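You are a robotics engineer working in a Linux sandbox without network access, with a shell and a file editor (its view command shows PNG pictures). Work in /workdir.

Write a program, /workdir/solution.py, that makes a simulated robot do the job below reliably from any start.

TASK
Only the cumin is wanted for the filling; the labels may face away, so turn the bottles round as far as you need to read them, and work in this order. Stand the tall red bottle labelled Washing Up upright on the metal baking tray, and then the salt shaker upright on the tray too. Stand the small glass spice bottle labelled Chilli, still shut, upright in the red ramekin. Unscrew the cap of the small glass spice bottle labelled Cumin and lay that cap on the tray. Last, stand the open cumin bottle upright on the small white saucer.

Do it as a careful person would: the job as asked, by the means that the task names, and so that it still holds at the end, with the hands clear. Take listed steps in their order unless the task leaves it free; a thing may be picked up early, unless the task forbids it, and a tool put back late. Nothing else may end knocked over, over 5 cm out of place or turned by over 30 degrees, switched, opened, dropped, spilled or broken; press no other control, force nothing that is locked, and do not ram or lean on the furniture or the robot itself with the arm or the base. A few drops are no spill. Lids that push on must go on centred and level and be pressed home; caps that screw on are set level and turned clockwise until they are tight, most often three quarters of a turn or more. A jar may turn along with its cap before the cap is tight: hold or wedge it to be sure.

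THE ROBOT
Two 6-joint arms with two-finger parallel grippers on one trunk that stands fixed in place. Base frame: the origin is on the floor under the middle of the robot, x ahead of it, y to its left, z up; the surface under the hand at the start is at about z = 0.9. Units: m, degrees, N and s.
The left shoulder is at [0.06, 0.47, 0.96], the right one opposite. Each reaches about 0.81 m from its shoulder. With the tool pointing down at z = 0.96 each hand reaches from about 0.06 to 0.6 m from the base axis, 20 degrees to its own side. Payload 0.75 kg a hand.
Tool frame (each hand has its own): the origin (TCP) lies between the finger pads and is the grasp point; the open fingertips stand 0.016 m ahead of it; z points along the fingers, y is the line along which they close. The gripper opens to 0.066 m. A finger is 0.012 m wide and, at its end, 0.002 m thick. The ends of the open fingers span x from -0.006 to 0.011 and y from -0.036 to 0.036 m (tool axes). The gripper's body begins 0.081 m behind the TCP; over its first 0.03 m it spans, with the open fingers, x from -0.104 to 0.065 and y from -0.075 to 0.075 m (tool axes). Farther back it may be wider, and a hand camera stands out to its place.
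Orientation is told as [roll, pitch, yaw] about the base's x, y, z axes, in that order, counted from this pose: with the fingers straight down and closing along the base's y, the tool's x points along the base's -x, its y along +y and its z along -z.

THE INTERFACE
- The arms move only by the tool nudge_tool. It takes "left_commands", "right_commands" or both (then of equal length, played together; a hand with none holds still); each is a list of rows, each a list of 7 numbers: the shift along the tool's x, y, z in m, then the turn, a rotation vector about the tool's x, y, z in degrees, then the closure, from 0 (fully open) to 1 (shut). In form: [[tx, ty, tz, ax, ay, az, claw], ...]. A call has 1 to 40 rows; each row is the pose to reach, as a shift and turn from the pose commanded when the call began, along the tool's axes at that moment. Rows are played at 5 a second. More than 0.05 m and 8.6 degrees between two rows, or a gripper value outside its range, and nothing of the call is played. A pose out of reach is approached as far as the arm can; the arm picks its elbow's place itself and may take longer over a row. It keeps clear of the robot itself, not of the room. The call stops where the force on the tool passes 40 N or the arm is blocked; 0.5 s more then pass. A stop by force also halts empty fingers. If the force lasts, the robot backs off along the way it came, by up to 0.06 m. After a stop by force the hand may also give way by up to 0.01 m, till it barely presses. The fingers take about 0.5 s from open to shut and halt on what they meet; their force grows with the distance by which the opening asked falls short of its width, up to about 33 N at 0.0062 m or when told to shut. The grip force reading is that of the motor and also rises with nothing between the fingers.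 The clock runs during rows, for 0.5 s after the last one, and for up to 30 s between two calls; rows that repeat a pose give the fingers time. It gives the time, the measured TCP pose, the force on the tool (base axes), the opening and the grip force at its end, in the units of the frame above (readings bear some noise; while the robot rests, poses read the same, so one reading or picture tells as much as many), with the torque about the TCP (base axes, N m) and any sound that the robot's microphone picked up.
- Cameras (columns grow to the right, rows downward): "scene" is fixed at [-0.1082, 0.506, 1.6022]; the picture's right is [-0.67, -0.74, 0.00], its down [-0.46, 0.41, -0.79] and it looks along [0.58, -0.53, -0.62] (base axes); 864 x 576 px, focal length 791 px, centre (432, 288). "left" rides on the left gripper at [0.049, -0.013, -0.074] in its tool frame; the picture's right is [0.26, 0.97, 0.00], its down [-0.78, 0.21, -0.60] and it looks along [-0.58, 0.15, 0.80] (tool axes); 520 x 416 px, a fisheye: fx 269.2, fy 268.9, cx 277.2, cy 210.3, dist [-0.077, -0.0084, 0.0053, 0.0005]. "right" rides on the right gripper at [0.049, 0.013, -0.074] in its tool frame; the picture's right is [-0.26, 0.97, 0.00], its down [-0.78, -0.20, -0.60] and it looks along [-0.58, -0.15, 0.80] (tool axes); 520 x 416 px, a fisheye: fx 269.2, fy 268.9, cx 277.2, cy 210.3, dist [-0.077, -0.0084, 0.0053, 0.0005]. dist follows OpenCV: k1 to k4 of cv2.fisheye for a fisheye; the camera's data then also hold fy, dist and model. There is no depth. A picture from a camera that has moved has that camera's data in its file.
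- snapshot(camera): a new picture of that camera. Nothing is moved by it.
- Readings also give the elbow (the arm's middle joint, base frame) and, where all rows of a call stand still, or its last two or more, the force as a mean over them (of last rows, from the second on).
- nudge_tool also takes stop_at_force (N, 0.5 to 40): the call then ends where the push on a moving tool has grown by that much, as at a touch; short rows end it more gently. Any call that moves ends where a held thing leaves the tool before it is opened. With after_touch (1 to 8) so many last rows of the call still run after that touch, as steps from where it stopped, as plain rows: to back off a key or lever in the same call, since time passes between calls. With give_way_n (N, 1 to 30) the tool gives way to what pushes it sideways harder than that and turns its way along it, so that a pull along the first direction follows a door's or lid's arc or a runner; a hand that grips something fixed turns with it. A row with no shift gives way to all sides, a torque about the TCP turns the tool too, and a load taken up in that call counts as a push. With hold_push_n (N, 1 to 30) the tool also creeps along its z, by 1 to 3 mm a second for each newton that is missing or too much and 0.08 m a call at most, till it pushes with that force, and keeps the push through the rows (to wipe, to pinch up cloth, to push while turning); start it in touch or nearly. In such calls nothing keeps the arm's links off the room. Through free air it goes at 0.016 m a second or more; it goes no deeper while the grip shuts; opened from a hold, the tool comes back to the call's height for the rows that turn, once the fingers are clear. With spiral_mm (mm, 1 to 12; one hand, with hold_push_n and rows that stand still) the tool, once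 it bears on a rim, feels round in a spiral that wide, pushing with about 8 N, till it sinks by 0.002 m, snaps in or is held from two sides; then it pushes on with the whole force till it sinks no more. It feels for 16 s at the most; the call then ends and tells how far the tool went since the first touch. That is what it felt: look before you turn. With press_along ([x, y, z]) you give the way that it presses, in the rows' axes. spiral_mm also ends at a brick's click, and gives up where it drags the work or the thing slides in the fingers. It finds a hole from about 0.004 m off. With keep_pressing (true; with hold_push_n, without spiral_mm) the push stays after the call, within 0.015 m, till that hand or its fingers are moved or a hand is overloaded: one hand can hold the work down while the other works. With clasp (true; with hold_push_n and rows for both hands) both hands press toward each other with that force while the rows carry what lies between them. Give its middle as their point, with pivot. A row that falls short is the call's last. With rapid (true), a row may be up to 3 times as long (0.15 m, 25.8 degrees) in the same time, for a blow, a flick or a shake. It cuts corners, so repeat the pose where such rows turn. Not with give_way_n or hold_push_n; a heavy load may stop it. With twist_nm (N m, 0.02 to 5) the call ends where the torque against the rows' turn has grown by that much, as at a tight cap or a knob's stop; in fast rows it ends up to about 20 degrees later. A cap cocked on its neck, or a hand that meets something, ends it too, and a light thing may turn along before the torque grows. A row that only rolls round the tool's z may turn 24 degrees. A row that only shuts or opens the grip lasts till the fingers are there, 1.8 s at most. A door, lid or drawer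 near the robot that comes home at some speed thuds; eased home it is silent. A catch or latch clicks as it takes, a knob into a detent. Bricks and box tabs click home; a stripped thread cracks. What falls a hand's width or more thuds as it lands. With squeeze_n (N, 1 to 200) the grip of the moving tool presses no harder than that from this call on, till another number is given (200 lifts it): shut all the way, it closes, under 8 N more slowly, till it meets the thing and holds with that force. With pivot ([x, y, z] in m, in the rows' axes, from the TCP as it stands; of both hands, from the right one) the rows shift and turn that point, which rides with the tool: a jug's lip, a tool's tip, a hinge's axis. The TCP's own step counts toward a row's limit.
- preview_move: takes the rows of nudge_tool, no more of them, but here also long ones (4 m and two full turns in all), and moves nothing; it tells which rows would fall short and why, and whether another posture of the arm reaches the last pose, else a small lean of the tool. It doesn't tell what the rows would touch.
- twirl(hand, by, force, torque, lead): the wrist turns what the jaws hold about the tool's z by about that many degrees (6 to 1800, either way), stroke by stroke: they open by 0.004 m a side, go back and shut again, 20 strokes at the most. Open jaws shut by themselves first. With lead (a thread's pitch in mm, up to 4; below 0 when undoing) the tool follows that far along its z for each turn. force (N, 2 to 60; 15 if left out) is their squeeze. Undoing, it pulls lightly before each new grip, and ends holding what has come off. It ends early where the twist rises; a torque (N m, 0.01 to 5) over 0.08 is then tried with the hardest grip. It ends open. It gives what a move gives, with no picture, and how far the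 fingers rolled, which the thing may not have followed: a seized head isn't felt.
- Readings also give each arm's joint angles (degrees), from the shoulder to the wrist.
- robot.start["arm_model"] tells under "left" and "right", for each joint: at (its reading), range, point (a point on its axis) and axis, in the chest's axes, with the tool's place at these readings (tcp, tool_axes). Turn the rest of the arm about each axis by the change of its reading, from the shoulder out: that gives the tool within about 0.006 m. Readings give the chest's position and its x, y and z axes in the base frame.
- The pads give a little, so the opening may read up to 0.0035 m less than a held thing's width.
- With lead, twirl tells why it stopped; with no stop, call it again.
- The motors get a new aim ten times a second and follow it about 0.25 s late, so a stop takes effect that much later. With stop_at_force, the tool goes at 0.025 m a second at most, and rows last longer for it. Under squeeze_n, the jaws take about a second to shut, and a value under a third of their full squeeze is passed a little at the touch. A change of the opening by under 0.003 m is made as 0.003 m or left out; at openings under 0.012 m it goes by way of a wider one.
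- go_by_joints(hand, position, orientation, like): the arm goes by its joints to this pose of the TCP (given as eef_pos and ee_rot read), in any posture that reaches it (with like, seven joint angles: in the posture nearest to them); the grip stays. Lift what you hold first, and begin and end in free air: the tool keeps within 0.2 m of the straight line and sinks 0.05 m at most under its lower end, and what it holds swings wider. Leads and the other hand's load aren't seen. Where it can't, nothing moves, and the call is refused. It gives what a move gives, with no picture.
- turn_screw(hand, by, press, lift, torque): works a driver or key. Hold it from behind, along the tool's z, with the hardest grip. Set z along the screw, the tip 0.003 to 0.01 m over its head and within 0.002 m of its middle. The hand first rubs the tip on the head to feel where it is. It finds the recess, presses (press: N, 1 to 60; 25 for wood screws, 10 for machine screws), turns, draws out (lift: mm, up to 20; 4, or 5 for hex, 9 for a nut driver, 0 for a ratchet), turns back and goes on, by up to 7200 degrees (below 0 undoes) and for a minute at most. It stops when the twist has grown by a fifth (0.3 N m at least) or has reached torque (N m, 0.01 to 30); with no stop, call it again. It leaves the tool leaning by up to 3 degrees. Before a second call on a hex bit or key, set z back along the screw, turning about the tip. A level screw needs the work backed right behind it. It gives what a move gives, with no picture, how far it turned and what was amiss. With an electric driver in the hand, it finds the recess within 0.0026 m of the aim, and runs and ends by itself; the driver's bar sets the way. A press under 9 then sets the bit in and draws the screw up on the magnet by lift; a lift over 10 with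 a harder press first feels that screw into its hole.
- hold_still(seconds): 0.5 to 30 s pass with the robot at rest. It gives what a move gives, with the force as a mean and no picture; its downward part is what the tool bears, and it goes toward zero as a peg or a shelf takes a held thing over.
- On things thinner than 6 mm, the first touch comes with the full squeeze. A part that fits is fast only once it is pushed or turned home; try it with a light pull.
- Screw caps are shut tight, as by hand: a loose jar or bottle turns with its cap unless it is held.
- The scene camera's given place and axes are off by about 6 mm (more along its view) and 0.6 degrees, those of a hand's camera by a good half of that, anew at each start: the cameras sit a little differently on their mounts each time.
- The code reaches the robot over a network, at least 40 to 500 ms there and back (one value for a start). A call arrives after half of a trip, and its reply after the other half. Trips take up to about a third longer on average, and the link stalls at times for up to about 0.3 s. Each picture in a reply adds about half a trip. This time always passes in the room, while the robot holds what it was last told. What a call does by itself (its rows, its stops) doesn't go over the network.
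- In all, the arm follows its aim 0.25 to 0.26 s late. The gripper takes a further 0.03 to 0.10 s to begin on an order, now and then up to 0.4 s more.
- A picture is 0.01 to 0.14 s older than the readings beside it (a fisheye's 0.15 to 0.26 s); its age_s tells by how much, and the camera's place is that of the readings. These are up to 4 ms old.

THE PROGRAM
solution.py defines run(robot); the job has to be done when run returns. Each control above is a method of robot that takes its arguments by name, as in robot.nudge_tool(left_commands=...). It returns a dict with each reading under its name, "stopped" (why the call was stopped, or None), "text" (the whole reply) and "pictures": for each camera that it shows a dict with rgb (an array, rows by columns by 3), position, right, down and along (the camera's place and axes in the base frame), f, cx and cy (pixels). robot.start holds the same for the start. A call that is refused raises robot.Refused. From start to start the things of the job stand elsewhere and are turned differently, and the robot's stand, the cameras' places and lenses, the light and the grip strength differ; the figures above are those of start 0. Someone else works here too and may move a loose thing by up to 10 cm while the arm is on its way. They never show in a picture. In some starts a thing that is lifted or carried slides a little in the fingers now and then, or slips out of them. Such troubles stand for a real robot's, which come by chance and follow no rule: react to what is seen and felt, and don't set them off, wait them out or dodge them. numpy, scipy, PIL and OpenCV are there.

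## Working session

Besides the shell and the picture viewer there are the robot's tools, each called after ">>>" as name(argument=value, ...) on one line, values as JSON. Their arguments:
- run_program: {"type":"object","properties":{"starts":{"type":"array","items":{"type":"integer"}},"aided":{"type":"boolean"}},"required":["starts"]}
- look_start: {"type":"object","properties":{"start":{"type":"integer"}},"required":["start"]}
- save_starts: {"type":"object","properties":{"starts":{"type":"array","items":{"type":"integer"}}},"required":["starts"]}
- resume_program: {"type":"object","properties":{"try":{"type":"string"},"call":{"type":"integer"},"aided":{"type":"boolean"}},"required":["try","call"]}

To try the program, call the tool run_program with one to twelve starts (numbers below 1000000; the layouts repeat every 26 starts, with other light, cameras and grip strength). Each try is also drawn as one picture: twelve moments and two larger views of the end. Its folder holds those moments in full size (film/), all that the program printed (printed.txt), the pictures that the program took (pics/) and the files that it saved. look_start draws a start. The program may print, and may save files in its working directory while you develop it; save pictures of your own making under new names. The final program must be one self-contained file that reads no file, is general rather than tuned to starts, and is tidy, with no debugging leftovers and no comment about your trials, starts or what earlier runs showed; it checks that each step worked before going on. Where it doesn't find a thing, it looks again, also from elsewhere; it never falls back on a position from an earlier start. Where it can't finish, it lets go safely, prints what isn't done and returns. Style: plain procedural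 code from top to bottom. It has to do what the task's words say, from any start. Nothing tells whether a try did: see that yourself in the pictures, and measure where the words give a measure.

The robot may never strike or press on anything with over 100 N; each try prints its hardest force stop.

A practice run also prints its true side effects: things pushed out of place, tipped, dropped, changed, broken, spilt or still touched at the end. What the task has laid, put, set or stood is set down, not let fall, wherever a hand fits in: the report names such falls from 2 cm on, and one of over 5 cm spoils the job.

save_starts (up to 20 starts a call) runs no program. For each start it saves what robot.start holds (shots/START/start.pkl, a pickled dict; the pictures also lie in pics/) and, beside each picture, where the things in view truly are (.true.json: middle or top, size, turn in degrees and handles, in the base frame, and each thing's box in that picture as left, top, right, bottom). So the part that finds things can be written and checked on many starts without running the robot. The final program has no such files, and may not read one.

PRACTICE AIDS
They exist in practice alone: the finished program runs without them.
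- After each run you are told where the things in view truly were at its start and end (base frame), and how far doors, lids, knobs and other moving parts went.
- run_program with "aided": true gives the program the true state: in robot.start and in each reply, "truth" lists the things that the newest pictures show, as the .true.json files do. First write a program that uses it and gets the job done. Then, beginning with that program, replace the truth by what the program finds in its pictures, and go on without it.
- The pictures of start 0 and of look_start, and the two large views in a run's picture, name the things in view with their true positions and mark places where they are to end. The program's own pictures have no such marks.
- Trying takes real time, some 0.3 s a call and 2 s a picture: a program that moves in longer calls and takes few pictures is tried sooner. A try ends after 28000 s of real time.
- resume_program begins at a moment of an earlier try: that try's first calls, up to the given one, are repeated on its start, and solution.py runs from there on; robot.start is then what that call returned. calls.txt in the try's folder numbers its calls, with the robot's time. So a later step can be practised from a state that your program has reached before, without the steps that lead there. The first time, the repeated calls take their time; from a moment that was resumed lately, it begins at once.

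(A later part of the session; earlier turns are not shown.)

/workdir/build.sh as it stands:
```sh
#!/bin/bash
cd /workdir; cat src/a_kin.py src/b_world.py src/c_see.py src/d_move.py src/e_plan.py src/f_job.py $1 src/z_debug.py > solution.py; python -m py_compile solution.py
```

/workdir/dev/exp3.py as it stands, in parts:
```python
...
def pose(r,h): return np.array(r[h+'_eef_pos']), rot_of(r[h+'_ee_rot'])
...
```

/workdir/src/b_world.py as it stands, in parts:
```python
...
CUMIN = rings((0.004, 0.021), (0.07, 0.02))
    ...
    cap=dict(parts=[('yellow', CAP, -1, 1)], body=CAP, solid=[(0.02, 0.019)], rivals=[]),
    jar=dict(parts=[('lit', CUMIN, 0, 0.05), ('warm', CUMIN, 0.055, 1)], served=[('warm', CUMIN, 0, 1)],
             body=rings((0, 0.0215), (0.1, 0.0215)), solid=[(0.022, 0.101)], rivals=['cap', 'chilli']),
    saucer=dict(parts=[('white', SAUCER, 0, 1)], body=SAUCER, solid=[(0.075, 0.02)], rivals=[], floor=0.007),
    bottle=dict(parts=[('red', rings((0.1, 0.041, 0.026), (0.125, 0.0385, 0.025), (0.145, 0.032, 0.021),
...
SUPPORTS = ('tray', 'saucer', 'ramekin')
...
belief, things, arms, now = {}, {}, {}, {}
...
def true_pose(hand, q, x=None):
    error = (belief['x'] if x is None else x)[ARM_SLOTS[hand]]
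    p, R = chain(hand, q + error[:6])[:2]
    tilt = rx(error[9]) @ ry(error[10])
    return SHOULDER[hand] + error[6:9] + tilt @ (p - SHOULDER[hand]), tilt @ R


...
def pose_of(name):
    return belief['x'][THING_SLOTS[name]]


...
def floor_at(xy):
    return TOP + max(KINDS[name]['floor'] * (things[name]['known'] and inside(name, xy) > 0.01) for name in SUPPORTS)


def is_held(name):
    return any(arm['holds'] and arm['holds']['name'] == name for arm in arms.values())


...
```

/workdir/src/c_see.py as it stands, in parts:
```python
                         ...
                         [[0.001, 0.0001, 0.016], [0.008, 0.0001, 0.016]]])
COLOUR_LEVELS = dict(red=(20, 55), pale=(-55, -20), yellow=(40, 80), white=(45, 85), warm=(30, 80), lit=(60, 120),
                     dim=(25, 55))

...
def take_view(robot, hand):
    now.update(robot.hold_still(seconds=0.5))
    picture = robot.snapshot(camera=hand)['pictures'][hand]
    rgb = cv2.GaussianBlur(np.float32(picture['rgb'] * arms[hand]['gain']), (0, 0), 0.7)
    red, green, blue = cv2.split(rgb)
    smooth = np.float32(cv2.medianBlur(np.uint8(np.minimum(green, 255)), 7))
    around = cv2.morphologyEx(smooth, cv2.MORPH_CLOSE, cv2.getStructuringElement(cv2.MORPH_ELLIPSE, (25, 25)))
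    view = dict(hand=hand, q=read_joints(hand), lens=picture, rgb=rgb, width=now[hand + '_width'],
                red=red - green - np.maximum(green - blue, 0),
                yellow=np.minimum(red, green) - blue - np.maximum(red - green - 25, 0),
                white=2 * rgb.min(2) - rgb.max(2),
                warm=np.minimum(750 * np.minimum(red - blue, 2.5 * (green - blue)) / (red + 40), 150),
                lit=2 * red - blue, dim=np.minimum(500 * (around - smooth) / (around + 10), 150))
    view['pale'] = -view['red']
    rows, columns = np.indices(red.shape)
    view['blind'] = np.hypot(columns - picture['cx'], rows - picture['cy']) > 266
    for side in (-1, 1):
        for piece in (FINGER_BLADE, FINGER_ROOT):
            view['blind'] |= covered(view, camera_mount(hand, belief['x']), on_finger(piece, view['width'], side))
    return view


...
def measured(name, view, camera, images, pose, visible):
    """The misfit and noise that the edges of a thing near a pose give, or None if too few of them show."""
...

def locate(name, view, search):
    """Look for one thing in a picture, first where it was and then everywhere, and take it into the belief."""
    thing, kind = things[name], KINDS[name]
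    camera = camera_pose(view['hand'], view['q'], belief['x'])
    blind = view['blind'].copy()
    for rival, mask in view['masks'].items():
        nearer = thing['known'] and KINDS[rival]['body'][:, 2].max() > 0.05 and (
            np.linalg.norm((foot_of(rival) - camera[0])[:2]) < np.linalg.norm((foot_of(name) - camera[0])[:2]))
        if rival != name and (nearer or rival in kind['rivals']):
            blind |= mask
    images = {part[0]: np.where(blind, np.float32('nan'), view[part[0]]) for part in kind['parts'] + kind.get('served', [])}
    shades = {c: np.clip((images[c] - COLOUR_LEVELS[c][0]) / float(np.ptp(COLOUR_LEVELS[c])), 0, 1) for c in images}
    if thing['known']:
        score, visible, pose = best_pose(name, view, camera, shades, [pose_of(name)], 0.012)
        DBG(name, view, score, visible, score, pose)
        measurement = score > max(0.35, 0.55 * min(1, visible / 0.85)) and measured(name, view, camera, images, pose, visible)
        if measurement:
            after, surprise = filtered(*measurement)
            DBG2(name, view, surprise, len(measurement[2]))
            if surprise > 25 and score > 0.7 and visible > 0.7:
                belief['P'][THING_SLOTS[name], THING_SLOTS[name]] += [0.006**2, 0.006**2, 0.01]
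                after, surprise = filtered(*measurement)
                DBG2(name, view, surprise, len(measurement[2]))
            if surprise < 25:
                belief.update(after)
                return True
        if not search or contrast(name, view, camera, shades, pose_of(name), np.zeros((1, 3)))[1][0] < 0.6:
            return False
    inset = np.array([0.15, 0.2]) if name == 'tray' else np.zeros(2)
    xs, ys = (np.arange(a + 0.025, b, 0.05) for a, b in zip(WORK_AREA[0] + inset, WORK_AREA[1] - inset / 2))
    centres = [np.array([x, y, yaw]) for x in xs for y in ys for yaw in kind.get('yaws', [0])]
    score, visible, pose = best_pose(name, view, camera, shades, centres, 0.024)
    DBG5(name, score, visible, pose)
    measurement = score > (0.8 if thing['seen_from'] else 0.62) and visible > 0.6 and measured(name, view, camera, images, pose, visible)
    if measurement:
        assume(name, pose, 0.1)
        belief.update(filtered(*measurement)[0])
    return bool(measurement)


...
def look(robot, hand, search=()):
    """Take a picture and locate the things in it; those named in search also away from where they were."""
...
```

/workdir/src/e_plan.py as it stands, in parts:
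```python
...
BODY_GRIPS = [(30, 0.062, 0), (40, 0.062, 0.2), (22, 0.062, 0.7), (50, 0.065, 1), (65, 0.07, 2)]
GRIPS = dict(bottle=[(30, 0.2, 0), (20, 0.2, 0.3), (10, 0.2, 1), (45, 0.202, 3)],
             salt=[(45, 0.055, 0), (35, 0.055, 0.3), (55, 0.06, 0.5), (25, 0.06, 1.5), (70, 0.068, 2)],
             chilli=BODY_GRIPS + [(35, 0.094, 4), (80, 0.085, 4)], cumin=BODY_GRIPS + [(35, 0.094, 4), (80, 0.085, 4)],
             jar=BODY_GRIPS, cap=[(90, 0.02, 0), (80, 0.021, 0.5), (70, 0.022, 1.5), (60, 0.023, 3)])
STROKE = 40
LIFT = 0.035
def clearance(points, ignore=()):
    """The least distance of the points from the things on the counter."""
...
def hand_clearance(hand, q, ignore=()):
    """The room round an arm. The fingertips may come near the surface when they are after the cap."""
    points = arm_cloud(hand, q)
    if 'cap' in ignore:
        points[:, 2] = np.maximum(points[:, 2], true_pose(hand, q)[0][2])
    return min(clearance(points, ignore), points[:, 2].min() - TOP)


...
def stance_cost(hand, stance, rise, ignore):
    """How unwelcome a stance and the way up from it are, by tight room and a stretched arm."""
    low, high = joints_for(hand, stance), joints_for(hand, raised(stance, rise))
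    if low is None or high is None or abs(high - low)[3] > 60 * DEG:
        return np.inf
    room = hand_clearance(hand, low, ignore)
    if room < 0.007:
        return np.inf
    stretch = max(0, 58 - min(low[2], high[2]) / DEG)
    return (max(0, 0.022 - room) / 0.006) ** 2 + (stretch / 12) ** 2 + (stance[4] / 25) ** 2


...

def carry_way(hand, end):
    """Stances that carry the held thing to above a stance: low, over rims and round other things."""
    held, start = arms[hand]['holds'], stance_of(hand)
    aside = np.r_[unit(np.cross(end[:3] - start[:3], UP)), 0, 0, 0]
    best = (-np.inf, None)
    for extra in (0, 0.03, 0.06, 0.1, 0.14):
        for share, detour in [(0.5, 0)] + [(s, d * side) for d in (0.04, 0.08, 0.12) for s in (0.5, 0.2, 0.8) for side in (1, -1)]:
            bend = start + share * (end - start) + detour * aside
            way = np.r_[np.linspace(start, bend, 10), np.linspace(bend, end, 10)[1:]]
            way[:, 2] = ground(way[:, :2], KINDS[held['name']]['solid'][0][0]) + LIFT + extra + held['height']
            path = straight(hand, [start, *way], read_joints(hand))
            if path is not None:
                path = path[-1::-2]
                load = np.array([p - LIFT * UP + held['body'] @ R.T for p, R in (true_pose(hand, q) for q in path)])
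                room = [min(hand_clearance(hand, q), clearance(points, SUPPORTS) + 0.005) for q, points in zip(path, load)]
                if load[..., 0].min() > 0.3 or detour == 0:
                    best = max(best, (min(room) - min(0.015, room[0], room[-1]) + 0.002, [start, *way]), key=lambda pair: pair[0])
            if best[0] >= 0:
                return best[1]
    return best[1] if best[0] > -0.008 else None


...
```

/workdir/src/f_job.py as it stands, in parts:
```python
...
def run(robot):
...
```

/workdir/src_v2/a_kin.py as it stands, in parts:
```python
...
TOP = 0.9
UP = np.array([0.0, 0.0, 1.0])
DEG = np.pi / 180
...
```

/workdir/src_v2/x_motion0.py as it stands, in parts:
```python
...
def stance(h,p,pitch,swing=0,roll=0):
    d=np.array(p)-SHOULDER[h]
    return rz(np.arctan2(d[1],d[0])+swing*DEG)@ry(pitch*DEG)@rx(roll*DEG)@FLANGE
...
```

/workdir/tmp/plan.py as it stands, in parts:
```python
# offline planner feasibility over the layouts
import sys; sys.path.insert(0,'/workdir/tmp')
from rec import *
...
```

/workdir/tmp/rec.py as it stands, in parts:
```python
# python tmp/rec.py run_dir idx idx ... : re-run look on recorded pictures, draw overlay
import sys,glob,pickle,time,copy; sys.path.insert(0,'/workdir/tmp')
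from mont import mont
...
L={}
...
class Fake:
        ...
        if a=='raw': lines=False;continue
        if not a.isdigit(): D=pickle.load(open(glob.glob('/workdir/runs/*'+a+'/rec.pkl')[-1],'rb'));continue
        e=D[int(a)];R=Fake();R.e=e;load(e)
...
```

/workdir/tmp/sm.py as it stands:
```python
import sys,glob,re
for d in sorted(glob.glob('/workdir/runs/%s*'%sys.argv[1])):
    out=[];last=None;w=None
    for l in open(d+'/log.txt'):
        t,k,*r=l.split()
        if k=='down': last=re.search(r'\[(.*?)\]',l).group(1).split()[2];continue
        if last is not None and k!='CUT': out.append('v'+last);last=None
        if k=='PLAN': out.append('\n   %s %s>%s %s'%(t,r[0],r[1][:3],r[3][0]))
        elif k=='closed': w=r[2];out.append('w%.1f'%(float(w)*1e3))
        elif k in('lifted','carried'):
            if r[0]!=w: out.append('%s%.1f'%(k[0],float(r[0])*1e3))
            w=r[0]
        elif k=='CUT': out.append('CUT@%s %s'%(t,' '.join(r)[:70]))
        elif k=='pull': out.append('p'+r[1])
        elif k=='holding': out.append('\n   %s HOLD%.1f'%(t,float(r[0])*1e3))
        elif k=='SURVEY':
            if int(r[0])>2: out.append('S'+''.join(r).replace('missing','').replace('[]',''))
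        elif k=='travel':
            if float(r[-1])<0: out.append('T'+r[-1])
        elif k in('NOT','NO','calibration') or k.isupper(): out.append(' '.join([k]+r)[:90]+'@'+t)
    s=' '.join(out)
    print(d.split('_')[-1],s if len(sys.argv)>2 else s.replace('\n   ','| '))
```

```bash
cd /workdir; python - <<'E'
def sub(f,a,b,n=1):
    s=open('src/'+f).read(); assert s.count(a)>=1,(f,a); open('src/'+f,'w').write(s.replace(a,b) if n==0 else s.replace(a,b,n))
sub('e_plan.py',"""             chilli=BODY_GRIPS + [(35, 0.094, 4), (80, 0.085, 4)], cumin=BODY_GRIPS + [(35, 0.094, 4), (80, 0.085, 4)],
             jar=BODY_GRIPS, cap""","""             chilli=[(pitch, 0.071, cost) for pitch, _, cost in BODY_GRIPS] + CAP_GRIPS, cumin=BODY_GRIPS + CAP_GRIPS,
             jar=BODY_GRIPS, cap""")
sub('e_plan.py',"GRIPS = dict(bottle","CAP_GRIPS = [(35, 0.094, 6), (80, 0.085, 6)]\nGRIPS = dict(bottle")
sub('e_plan.py',"""            if path is not None:
                path = path[-1::-2]
                load = np.array([p - LIFT * UP + held['body'] @ R.T for p, R in (true_pose(hand, q) for q in path)])
                room = [min(hand_clearance(hand, q), clearance(points, SUPPORTS) + 0.005) for q, points in zip(path, load)]
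                if load[..., 0].min() > 0.3 or detour == 0:
                    best = max(best, (min(room) - min(0.015, room[0], room[-1]) + 0.002, [start, *way]), key=lambda pair: pair[0])
""","""            if path is not None and (detour == 0 or way[:, 0].min() > 0.32):
                best = max(best, (spare_room_loaded(hand, path[::-2]), [start, *way]), key=lambda pair: pair[0])
""")
sub('e_plan.py',"def carry_way(hand, end):",'''def spare_room_loaded(hand, path):
    """How much more room a loaded hand has along a path than it should; a degree of stretch counts as a millimetre."""
    loads = [p - LIFT * UP + arms[hand]['holds']['body'] @ R.T for p, R in (true_pose(hand, q) for q in path)]
    room = [min(hand_clearance(hand, q), clearance(load, SUPPORTS) + 0.005) for q, load in zip(path, loads)]
    bend = [q[2] / DEG / 1000 for q in path]
    return 0.002 + min(min(room) - min(0.015, room[0], room[-1]), min(bend) - min(0.05, bend[0], bend[-1]))


def carry_way(hand, end):''')
sub('e_plan.py',"""            bend = start + share * (end - start) + detour * aside
            way = np.r_[np.linspace(start, bend, 10), np.linspace(bend, end, 10)[1:]]""","""            corner = start + share * (end - start) + detour * aside
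            way = np.r_[np.linspace(start, corner, 10), np.linspace(corner, end, 10)[1:]]""")
E
./build.sh; python tmp/plan.py | sed 's/bot [^|]*| //; s/| True //; s/cum [^|]*| //'
```

```text
0 sal l0.4 p45 h55 s0 b78 | chi r0.9 p30 h70 s0 b68 | cap 1.7 p80 b57 | jar l0.0 p30 h61 s0 b65 1s
1 sal l3.4 p45 h55 s-40 b61 det | chi r0.9 p30 h70 s0 b68 | cap 1.7 p80 b57 | jar l0.0 p30 h61 s0 b65 1s
2 sal l0.2 p45 h55 s0 b69 det | chi l1.8 p22 h70 s0 b48 | cap 1.7 p80 b57 | jar l0.0 p30 h61 s0 b65 1s
3 sal l0.0 p45 h55 s0 b75 | chi r0.9 p30 h70 s0 b68 | cap 1.7 p80 b57 | jar l0.0 p30 h61 s0 b65 1s
4 sal l2.1 p55 h59 s-20 b61 det | chi r1.5 p30 h70 s-20 b63 det | cap 1.7 p80 b57 | jar l0.0 p30 h61 s0 b65 1s
5 sal l0.2 p45 h55 s0 b69 det | chi r0.9 p30 h70 s0 b68 | cap 1.7 p80 b57 | jar l0.0 p30 h61 s0 b65 1s
6 sal l0.0 p45 h55 s0 b75 | chi l1.8 p22 h70 s0 b48 | cap 1.7 p80 b57 | jar l0.0 p30 h61 s0 b65 1s
7 sal l0.3 p45 h55 s0 b60 +30 det | chi r0.9 p30 h70 s0 b68 | cap 1.7 p80 b57 | jar l0.0 p30 h61 s0 b65 1s
8 sal l0.6 p45 h55 s0 b75 det | chi r0.9 p30 h70 s0 b68 | cap 1.7 p80 b57 | jar l0.0 p30 h61 s0 b65 1s
9 sal l0.8 p45 h55 s0 b55 +30 det | chi r0.9 p30 h70 s0 b68 | cap 1.7 p80 b57 | jar l0.0 p30 h61 s0 b65 1s
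10 sal l0.0 p45 h55 s0 b75 | chi r0.9 p30 h70 s0 b68 | cap 1.7 p80 b57 | jar l0.0 p30 h61 s0 b65 1s
11 sal l0.8 p45 h55 s-20 b69 det | chi r0.9 p30 h70 s0 b68 | cap 1.7 p80 b57 | jar l0.0 p30 h61 s0 b65 1s
12 sal l2.2 p35 h55 s0 b48 +30 det | chilli NONE | chi l0.0 p30 h70 s0 b106 | chi r6.9 p22 h70 s-40 b47 +30 det | cap 6.0 p70 b56 | jar r0.0 p30 h61 s0 b72 2s
13 sal l0.2 p45 h55 s0 b75 +30 det | chi l0.9 p30 h70 s0 b55 | cap 2.9 p70 b74 | jar l0.0 p30 h61 s0 b80 1s
14 sal l2.6 p35 h55 s0 b51 +30 det | chilli NONE | chi l0.0 p30 h70 s0 b108 | chi r1.1 p30 h70 s0 b51 | cap 5.5 p70 b55 | jar r0.0 p30 h61 s0 b72 2s
15 sal l0.2 p45 h55 s0 b66 | chi r1.1 p30 h70 s0 b51 | cap 5.5 p70 b55 | jar r0.0 p30 h61 s0 b72 0s
16 sal l0.0 p45 h55 s0 b75 det | chi l4.7 p30 h70 s0 b33 det | cap 1.7 p80 b57 | jar l0.0 p30 h61 s0 b65 1s
17 sal l2.8 p45 h55 s-40 b82 | chi r0.9 p30 h70 s0 b55 | cap 2.9 p70 b74 | jar l0.0 p30 h61 s0 b80 0s
18 sal l3.3 p35 h55 s0 b41 +30 det | chilli NONE | chi l0.0 p30 h70 s0 b103 | chi r1.2 p30 h70 s0 b59 +30 | cap 6.0 p70 b56 | jar r0.0 p30 h61 s0 b72 2s
19 sal l2.8 p45 h55 s0 b63 det | chi r0.9 p30 h70 s0 b64 | cap 6.0 p70 b56 | jar r0.0 p30 h61 s0 b72 1s
20 sal l0.3 p35 h55 s0 b61 | chi r4.1 p22 h70 s40 b56 | cap 6.0 p70 b56 | jar r0.0 p30 h61 s0 b83 1s
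21 sal l2.7 p45 h55 s-40 b68 | chi r2.1 p22 h70 s0 b46 | cap 4.6 p70 b56 | jar l0.0 p30 h61 s0 b70 0s
22 sal l0.0 p45 h55 s0 b75 | chi r0.9 p30 h70 s0 b68 | cap 1.7 p80 b57 | jar l0.0 p30 h61 s0 b65 1s
23 sal l0.0 p45 h55 s0 b75 | chi r0.9 p30 h70 s0 b68 | cap 1.7 p80 b57 | jar l0.0 p30 h61 s0 b65 0s
24 sal l0.8 p45 h55 s-20 b69 det | chi r1.1 p30 h70 s0 b59 | cap 1.7 p80 b57 | jar l0.0 p30 h61 s0 b65 1s
25 sal l0.9 p35 h55 s0 b53 det | chi r0.9 p30 h70 s0 b64 | cap 6.0 p70 b56 | jar r0.0 p30 h61 s0 b72 1s
```

```bash
cd /workdir; python - <<'E'
def sub(f,a,b,n=1):
    s=open('src/'+f).read(); assert s.count(a)>=1,(f,a); open('src/'+f,'w').write(s.replace(a,b) if n==0 else s.replace(a,b,n))
sub('e_plan.py',"""    room = hand_clearance(hand, low, ignore)
    if room < 0.007:
        return np.inf
    stretch = max(0, 58 - min(low[2], high[2]) / DEG)
    return (max(0, 0.022 - room) / 0.006) ** 2 + (stretch / 12) ** 2 + (stance[4] / 25) ** 2""","""    room, bend = hand_clearance(hand, low, ignore), min(low[2], high[2]) / DEG
    if room < 0.007 or bend < 41:
        return np.inf
    return (max(0, 0.022 - room) / 0.006) ** 2 + (max(0, 58 - bend) / 12) ** 2 + (stance[4] / 25) ** 2""")
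E
./build.sh; python tmp/plan.py 2 6 12 16 17 18 21| sed 's/bot [^|]*| //; s/| True //'
cat > tmp/redo.py <<'E'
# redo.py name run...: rerun all recorded looks with the present code, print the scores of one thing
import sys; sys.path.insert(0,'/workdir/tmp')
from rec import *
name=sys.argv[1]
for d in sorted(sum([glob.glob('/workdir/runs/%s*'%a) for a in sys.argv[2:]],[])):
    D=pickle.load(open(d+'/rec.pkl','rb'));out=[]
    for i,e in enumerate(D):
        load(e)
        if not things[name]['known'] or is_held(name) or e.get('seen',1) is None: continue
        if name=='salt' and things[name]['floor']==TOP: continue
        for k in things:
            if k!=name and things[k]['exists']: things[k]['exists']=False
        R=Fake();R.e=e;L.clear();p=pose_of(name).copy();s=look(R,e['hand'],[name])
        if name in L and float(L[name].split()[1].split('/')[1])>.5: out.append('%d%s%s %s%s'%(i,e['hand'][0],'^' if things[name]['floor']>TOP else '',re.sub(r' n\d+|/1.0','',L[name][4:]),' X' if name not in s else ' d%d'%(np.linalg.norm((pose_of(name)-p)[:2])*1e3)))
    print(d[-3:],' | '.join(out[:9]))
E
sed -i 's/^import sys; /import sys,re; /' tmp/redo.py; python tmp/redo.py jar 012
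```

```text
2 sal l0.2 p45 h55 s0 b69 det | chi l1.8 p22 h70 s0 b48 | cap 1.7 p80 b57 | jar l0.0 p30 h61 s0 b65 1s
6 sal l0.0 p45 h55 s0 b75 | chi l1.8 p22 h70 s0 b48 | cum l0.0 p30 h61 s0 b101 | cap 1.7 p80 b57 | jar l0.0 p30 h61 s0 b65 1s
12 sal l2.2 p35 h55 s0 b48 +30 det | chilli NONE | chi l0.0 p30 h70 s0 b106 | chi r6.9 p22 h70 s-40 b47 +30 det | cum l0.0 p30 h61 s0 b104 | cap 6.0 p70 b56 | jar r0.0 p30 h61 s0 b72 2s
16 sal l0.0 p45 h55 s0 b75 det | chi r5.5 p22 h70 s-20 b54 +30 det | cum l0.0 p30 h61 s0 b98 | cap 1.7 p80 b57 | jar l0.0 p30 h61 s0 b65 1s
17 sal l2.8 p45 h55 s-40 b82 | chi r0.9 p30 h70 s0 b55 | cap 2.9 p70 b74 | jar l0.0 p30 h61 s0 b80 0s
18 sal l3.3 p35 h55 s0 b41 +30 det | chilli NONE | chi l0.0 p30 h70 s0 b103 | chi r1.2 p30 h70 s0 b59 +30 | cum l0.0 p30 h61 s0 b89 | cap 6.0 p70 b56 | jar r0.0 p30 h61 s0 b72 2s
21 sal l2.7 p45 h55 s-40 b68 | chi r2.1 p22 h70 s0 b46 | cap 4.6 p70 b56 | jar l0.0 p30 h61 s0 b70 0s
105 26l 1.00 s1 d0 | 28l 1.00/0.8 s2 d0 | 29l 0.86 s4 d0 | 32l^ 1.00/0.8 s0 d0 | 33r^ 0.65 s1 d0
111 32l 0.98 s2 d0 | 34l 0.81 s4 d0 | 37l^ 0.79/0.8 s0 d0 | 38r^ 0.84 s0 d0
113 27l 0.99 s1 d0 | 29l 0.93/0.9 s9 d4 | 30l 0.89 s3 d1 | 31l 0.82 s3 d0 | 34l^ 0.75/0.8 s0 d0 | 35r^ 0.70 s0 d0
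116 37l 0.96 s3 d0 | 39r 0.88 s11 d0 | 43r^ 0.70 s0 d0 | 44l^ 1.00/0.7 s1 d0
117 31l 0.92 s10 d2 | 33l 0.94 s7 d1 | 34l 0.87 s5 d0 | 37l^ 0.85 s0 d0 | 38r^ 0.71 s0 d0
118 36l 0.95 s4 d1 | 38l 0.91 s5 d0 | 42r^ 0.90 s0 d0 | 43l^ 0.62 s1 d0
121 30l 0.86 s23 d2 | 32l 0.87 s2 d0 | 35l^ 0.79 s0 d0 | 36r^ 0.58 s5 d2 | 37l^ 0.75 s0 d0
122 37l 0.82 s110 s11 d19 | 39l 0.65 s101 G0.90(0.39,0.12) d29 | 40l 0.62 s96 G0.94(0.39,0.12) d17 | 41r 0.92 s11 d3 | 42r 0.92 s6 d1 | 43r 0.82 s13 d1 | 44l 0.76 s120 s11 d20 | 46l 0.89 s72 s10 d18 | 47l 0.98 s1 d0
123 29l 0.97 s0 d1 | 31l 0.98 s6 d1 | 32r 0.86 s11 d0 | 36r^ 0.76 s0 d0
125 27l 0.97 s1 d0 | 29l 0.98 s9 d3 | 30l 0.92 s2 d0 | 31l 0.81 s12 d0 | 32l 0.98 s1 d0 | 34l 0.98 s1 d0 | 35l 0.90 s0 d0 | 36l 0.81 s14 d0 | 39l^ 0.56/0.8 s0 d1
126 32l 0.92 s1 d0 | 34l 0.87 s4 d0 | 37l^ 0.66/0.8 s0 d0 | 38r^ 0.61 s0 d0
129 33l 0.93 s2 d0 | 35l 0.95 s5 d0 | 36r 0.87 s11 d0 | 40r^ 0.56 s1 d0 | 41l^ 0.60/0.9 s2 d0 | 42l^ 0.66 s0 d0
```

```bash
cd /workdir; python - <<'E'
def sub(f,a,b,n=1):
    s=open('src/'+f).read(); assert s.count(a)>=1,(f,a); open('src/'+f,'w').write(s.replace(a,b) if n==0 else s.replace(a,b,n))
sub('c_see.py',"np.minimum(green, 255)), 7))","np.minimum(blue, 255)), 7))")
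sub('c_see.py',"(25, 25)","(37, 37)")
sub('b_world.py',"""('warm', CUMIN, 0.055, 1)], served=[('warm', CUMIN, 0, 1)],
""","""('warm', CUMIN, 0.055, 1)],
             served=[('dim', CUMIN, 0, 0.04), ('warm', CUMIN, 0.055, 1)],
""")
E
./build.sh; python tmp/redo.py jar 012 | grep -o "^...\|[0-9]*[lr]^[^|]*" | paste -sd' ' | fold -w 220;  python tmp/redo.py salt 012
```

```text
105 32l^ 0.75/0.8 s1 d1  33r^ 0.68 s0 d0 111 37l^ 0.45/0.7 s10 d3  38r^ 0.57 s0 d0 113 34l^ 0.42/0.9 G0.52/0.8(0.42,-0.09) X  35r^ 0.69 s0 d0 116 43r^ 0.52 G0.51(0.49,-0.15) X  44l^ 0.58/0.9 s5 d0 117 37l^ 0.57 s0 d0  38
r^ 0.56 s6 d1 118 42r^ 0.62 s3 d1  43l^ 0.64 s2 d0 121 35l^ 0.56 s5 d2  36r^ 0.64 s7 d3  37l^ 0.57 s1 d0 122 123 35l^ 0.80/0.6 s1 d1  36r^ 0.53 G0.56(0.80,0.16) X 125 39l^ 0.47/0.7 G0.54/0.7(0.47,-0.04) X 126 37l^ 0.66/0
.8 s3 d2  38r^ 0.70 s0 d0 129 40r^ 0.67 s0 d0  41l^ 0.60/0.8 s8 d1  42l^ 0.73 s1 d0
105 14l^ 0.98/0.9 s1 d1 | 15r^ 0.09/0.7 G0.46/0.3(0.61,0.32) X | 16r^ 0.22/0.7 G0.42/0.6(0.39,0.26) X | 17r^ 0.18/0.7 G0.36/0.6(0.75,0.34) X | 18l^ 0.98/0.9 s17 d1 | 19l^ 0.98/0.9 s10 d0 | 20r^ 0.10/0.7 G0.57/0.5(0.68,-0.00) X | 22l^ 0.91/0.9 s15 d0 | 23r^ 0.22/0.9 G0.43/0.6(0.47,0.05) X
111 13l^ 0.96/0.9 s5 d3 | 16l^ 0.98/0.9 s1 d0 | 19l^ 0.95/0.9 s2 d0 | 20l^ 0.98/0.9 s1 d0 | 21r^ 0.40/0.6 X | 23l^ 0.98/0.9 s1 d0 | 25l^ 0.53/0.7 G0.47/0.7(0.59,0.14) X | 26l^ 0.95/0.9 s1 d0 | 27r^ 0.35/0.6 X
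113 14l^ 0.89/0.9 s32 s12 d22 | 15r^ 0.35/0.7 G0.53/0.6(0.65,0.14) X | 17r^ 0.29/0.6 X | 18l^ 0.99/0.9 s14 d1 | 19l^ 0.99/0.9 s14 d1 | 20r^ 0.21/0.8 G0.56/0.6(0.67,-0.01) X | 22l^ 0.98/0.9 s3 d0 | 23r^ 0.32/0.6 X | 24r^ 0.51/0.9 G0.50/0.9(0.60,0.11) X
116 13l^ 0.94/0.9 s4 d18 | 14r^ 0.31/0.9 G0.51/0.9(0.63,0.04) X | 18r^ 0.40/0.9 G0.55/0.9(0.63,0.04) X | 19l^ 0.97/0.9 s4 d16 | 20l^ 0.57/0.9 s25 d21 | 22r^ 0.38/0.7 G0.47/0.5(0.71,0.14) X | 23l^ 0.93/0.9 s27 s11 d20 | 24l^ 0.92/0.9 s23 d2 | 25r^ 0.38/0.9 G0.66/0.9(0.63,0.04) X
117 13l^ 0.97/0.9 s0 d0 | 15l^ 0.98/0.9 s0 d0 | 19l^ 0.93/0.9 s1 d0 | 21l^ 0.96/0.9 s2 d0 | 22l^ 0.91/0.9 s1 d0 | 23r^ 0.25/0.7 X | 24l^ 0.57/0.7 s9 d0 | 25l^ 0.93/0.9 s2 d0 | 27l^ 0.98/0.9 s0 d0
118 13l^ 0.84/0.9 s26 s10 d20 | 16l^ 0.75/0.9 s23 d5 | 18r^ 0.03/0.8 G0.53/0.9(0.65,0.08) X | 19l^ 0.76/0.9 s29 s6 d14 | 20l^ 0.80/0.9 s0 d0 | 21r^ 0.32/0.8 G0.48/0.8(0.68,0.12) X | 22r^ 0.49/0.6 X | 23l^ 0.93/0.9 s9 d2 | 24l^ 0.90/0.9 s15 d2
121 17l^ 0.91/0.9 s0 d1 | 20r^ 0.35/0.7 G0.37/0.8(0.78,-0.19) X | 21l^ 0.92/0.9 s1 d0 | 22l^ 0.92/0.9 s0 d0 | 23r^ 0.45/0.6 X | 24l^ 0.96/0.9 s2 d0 | 25l^ 0.71/0.9 G0.70/0.9(0.58,0.20) X | 27r^ 0.21/0.7 G0.51/0.5(0.55,0.22) X | 30l^ 0.93/0.9 s1 d0
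122 13l^ 0.85/0.9 s4 d3 | 14r^ -0.06/0.8 G0.53/0.9(0.65,0.06) X | 16l^ 0.83/0.8 s5 d2 | 18r^ 0.07/0.8 G0.54/0.9(0.65,0.07) X | 19l^ 0.93/0.9 s15 d5 | 20l^ 0.87/0.9 s4 d3 | 21r^ 0.19/0.7 G0.38/0.9(0.62,0.05) X | 23l^ 0.80/0.9 s19 d7 | 24l^ 0.84/0.9 s8 d3
123 11l^ 0.95/0.9 s1 d1 | 12r^ 0.38/0.7 G0.58/0.8(0.63,0.09) X | 13r^ 0.38/0.8 G0.48/0.6(0.75,0.19) X | 14r^ 0.23/0.6 X | 15l^ 0.93/0.9 s5 d0 | 16l^ 0.96/0.9 s2 d0 | 17r^ 0.40/0.7 G0.60/0.7(0.63,0.09) X | 19l^ 0.93/0.9 s5 d0 | 21r^ 0.41/0.7 G0.61/0.6(0.69,0.15) X
125 14l^ 0.96/0.9 s23 d7 | 15r^ 0.33/0.6 X | 17r^ 0.16/0.7 G0.38/0.6(0.73,0.46) X | 18l^ 0.98/0.9 s1 d0 | 19l^ 0.97/0.9 s3 d0 | 21l^ 0.99/0.9 s2 d0 | 22l^ 0.81/0.9 G0.81/0.9(0.62,0.21) d6 | 23r^ 0.27/0.6 X | 24r^ 0.33/0.7 G0.38/0.6(0.45,0.32) X
126 14l^ 0.67/0.9 s5 d1 | 18r^ 0.12/0.8 G0.47/0.6(0.64,0.12) X | 19l^ 0.68/0.9 G0.68/0.9(0.59,0.15) X | 20l^ 0.72/0.9 G0.68/0.9(0.59,0.15) X | 23l^ 0.09/0.9 G0.58/0.9(0.58,0.14) X | 24r^ 0.33/0.6 X | 25l^ 0.06/0.6 G0.40/0.6(0.62,-0.32) X | 26l^ 0.70/0.9 s4 d0 | 29r^ 0.16/0.7 X
129 13l^ 0.95/0.9 s2 d1 | 14r^ 0.08/0.7 X | 16l^ 0.97/0.8 s4 d1 | 18r^ 0.19/0.6 G0.36/0.7(0.68,0.07) X | 19l^ 0.96/0.9 s1 d0 | 20l^ 0.97/0.9 s0 d0 | 21r^ 0.08/0.7 X | 23l^ 0.97/0.9 s4 d0 | 25r^ 0.59/0.9 s15 d7
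```

```bash
cd /workdir; python - <<'E'
def sub(f,a,b,n=1):
    s=open('src/'+f).read(); assert s.count(a)>=1,(f,a); open('src/'+f,'w').write(s.replace(a,b) if n==0 else s.replace(a,b,n))
sub('c_see.py',"np.minimum(blue, 255)), 7))","np.minimum(green, 255)), 7))")
sub('c_see.py',"(37, 37)","(29, 29)")
sub('c_see.py',"    view['pale'] = -view['red']\n","    view.update(pale=-view['red'], cream=view['warm'])\n")
sub('c_see.py',"warm=(30, 80), lit=(60, 120),\n                     dim","warm=(30, 80),\n                     cream=(5, 35), lit=(60, 120), dim")
sub('b_world.py',"served=[('dim', CUMIN, 0, 0.04), ('warm', CUMIN, 0.055, 1)]","served=[('cream', CUMIN, 0, 0.05), ('warm', CUMIN, 0.055, 1)]")
E
./build.sh; python tmp/redo.py jar 012 | grep -o "^...\|[0-9]*[lr]^[^|]*" | paste -sd' ' | fold -w 220;  python tmp/redo.py salt 012 | grep -o "^...\|[0-9]*l^ [0-9.]*\|G0.[6-9][^|]*" | paste -sd' ' | fold -w 220
```

```text
105 32l^ 1.00/0.8 s1 d1  33r^ 0.93 s1 d0 111 37l^ 0.92/0.8 s0 d0  38r^ 0.94 s0 d0 113 34l^ 1.00/0.8 s0 d0  35r^ 0.98 s0 d0 116 43r^ 0.86 s0 d0  44l^ 0.99/0.8 s0 d0 117 37l^ 0.97 s0 d0  38r^ 0.89 s0 d0 118 42r^ 0.95 s0 d0
  43l^ 0.85 s1 d0 121 35l^ 0.99 s0 d0  36r^ 0.93 s4 d2  37l^ 0.99 s0 d0 122 123 35l^ 0.90/0.6 s0 d0  36r^ 0.91 s0 d0 125 39l^ 0.90/0.8 s0 d1 126 37l^ 0.99/0.7 s0 d0  38r^ 0.85 s0 d0 129 40r^ 0.89 s1 d0  41l^ 0.97/0.8 s2 
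d1  42l^ 0.99 s0 d0
105 14l^ 0.99 18l^ 0.98 19l^ 0.98 G0.62/0.6(0.45,-0.06) X  22l^ 0.92 111 13l^ 0.97 16l^ 0.98 19l^ 0.96 20l^ 0.98 23l^ 0.96 25l^ 0.57 26l^ 0.95 113 14l^ 0.91 18l^ 0.99 19l^ 1.00 22l^ 0.99 25l^ 0.48 116 13l^ 0.97 G0.66/0.9
(0.63,0.04) X  19l^ 0.98 20l^ 0.60 G0.71/0.9(0.64,0.09) X  23l^ 0.96 24l^ 0.94 G0.70/0.9(0.63,0.04) X 117 13l^ 0.97 15l^ 0.99 19l^ 0.93 21l^ 0.96 22l^ 0.88 24l^ 0.49 25l^ 0.95 27l^ 0.99 118 13l^ 0.86 16l^ 0.74 G0.60/0.9(
0.65,0.09) X  19l^ 0.76 20l^ 0.86 23l^ 0.99 24l^ 0.97 121 17l^ 0.91 21l^ 0.93 22l^ 0.92 24l^ 0.96 25l^ 0.72 30l^ 0.94 122 13l^ 0.95 G0.69/0.9(0.65,0.07) d39  16l^ 0.86 G0.67/0.9(0.65,0.07) X  19l^ 0.94 20l^ 0.87 23l^ 0.8
2 123 11l^ 0.98 G0.68/0.7(0.63,0.09) X  15l^ 0.95 16l^ 0.96 G0.66/0.7(0.63,0.09) X  19l^ 0.92 G0.70/0.6(0.69,0.15) X 125 14l^ 0.99 18l^ 0.99 19l^ 0.99 21l^ 0.99 22l^ 0.83 126 14l^ 0.68 19l^ 0.71 G0.69/0.9(0.59,0.15) X  2
0l^ 0.72 G0.69/0.9(0.59,0.16) X  23l^ 0.15 25l^ 0.11 26l^ 0.70 G0.70/0.9(0.59,0.15) X  129 13l^ 0.98 16l^ 0.98 19l^ 0.98 20l^ 0.99 23l^ 0.97
```

```bash
cd /workdir; python - <<'E'
def sub(f,a,b,n=1):
    s=open('src/'+f).read(); assert s.count(a)>=1,(f,a); open('src/'+f,'w').write(s.replace(a,b) if n==0 else s.replace(a,b,n))
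sub('c_see.py',"def locate(name, view, search):",'''def least_score(name, pose):
    """The grey shaker on the grey tray has to match better than other things to be believed."""
    return 0.75 if name == 'salt' and floor_at(pose[:2]) > TOP else 0.55


def locate(name, view, search):''')
sub('c_see.py',"""        measurement = score > max(0.35, 0.55 * min(1, visible / 0.85)) and measured(name, view, camera, images, pose, visible)
""","""        least = max(0.35, least_score(name, pose) * min(1, visible / 0.85))
        measurement = score > least and measured(name, view, camera, images, pose, visible)
""")
sub('c_see.py',"""    measurement = score > (0.8 if thing['seen_from'] else 0.62) and visible > 0.6 and""","""    least = max(least_score(name, pose), 0.8 if thing['seen_from'] else 0.62)
    measurement = score > least and visible > 0.6 and""")
s=open('tmp/sm.py').read()
s=s.replace("        elif k=='CUT'","        elif k=='slide': out.append('s%s(%s)'%(r[0],r[1]))\n        elif k=='CUT'")
open('tmp/sm.py','w').write(s)
E
./build.sh
```

```text
(no output)
```

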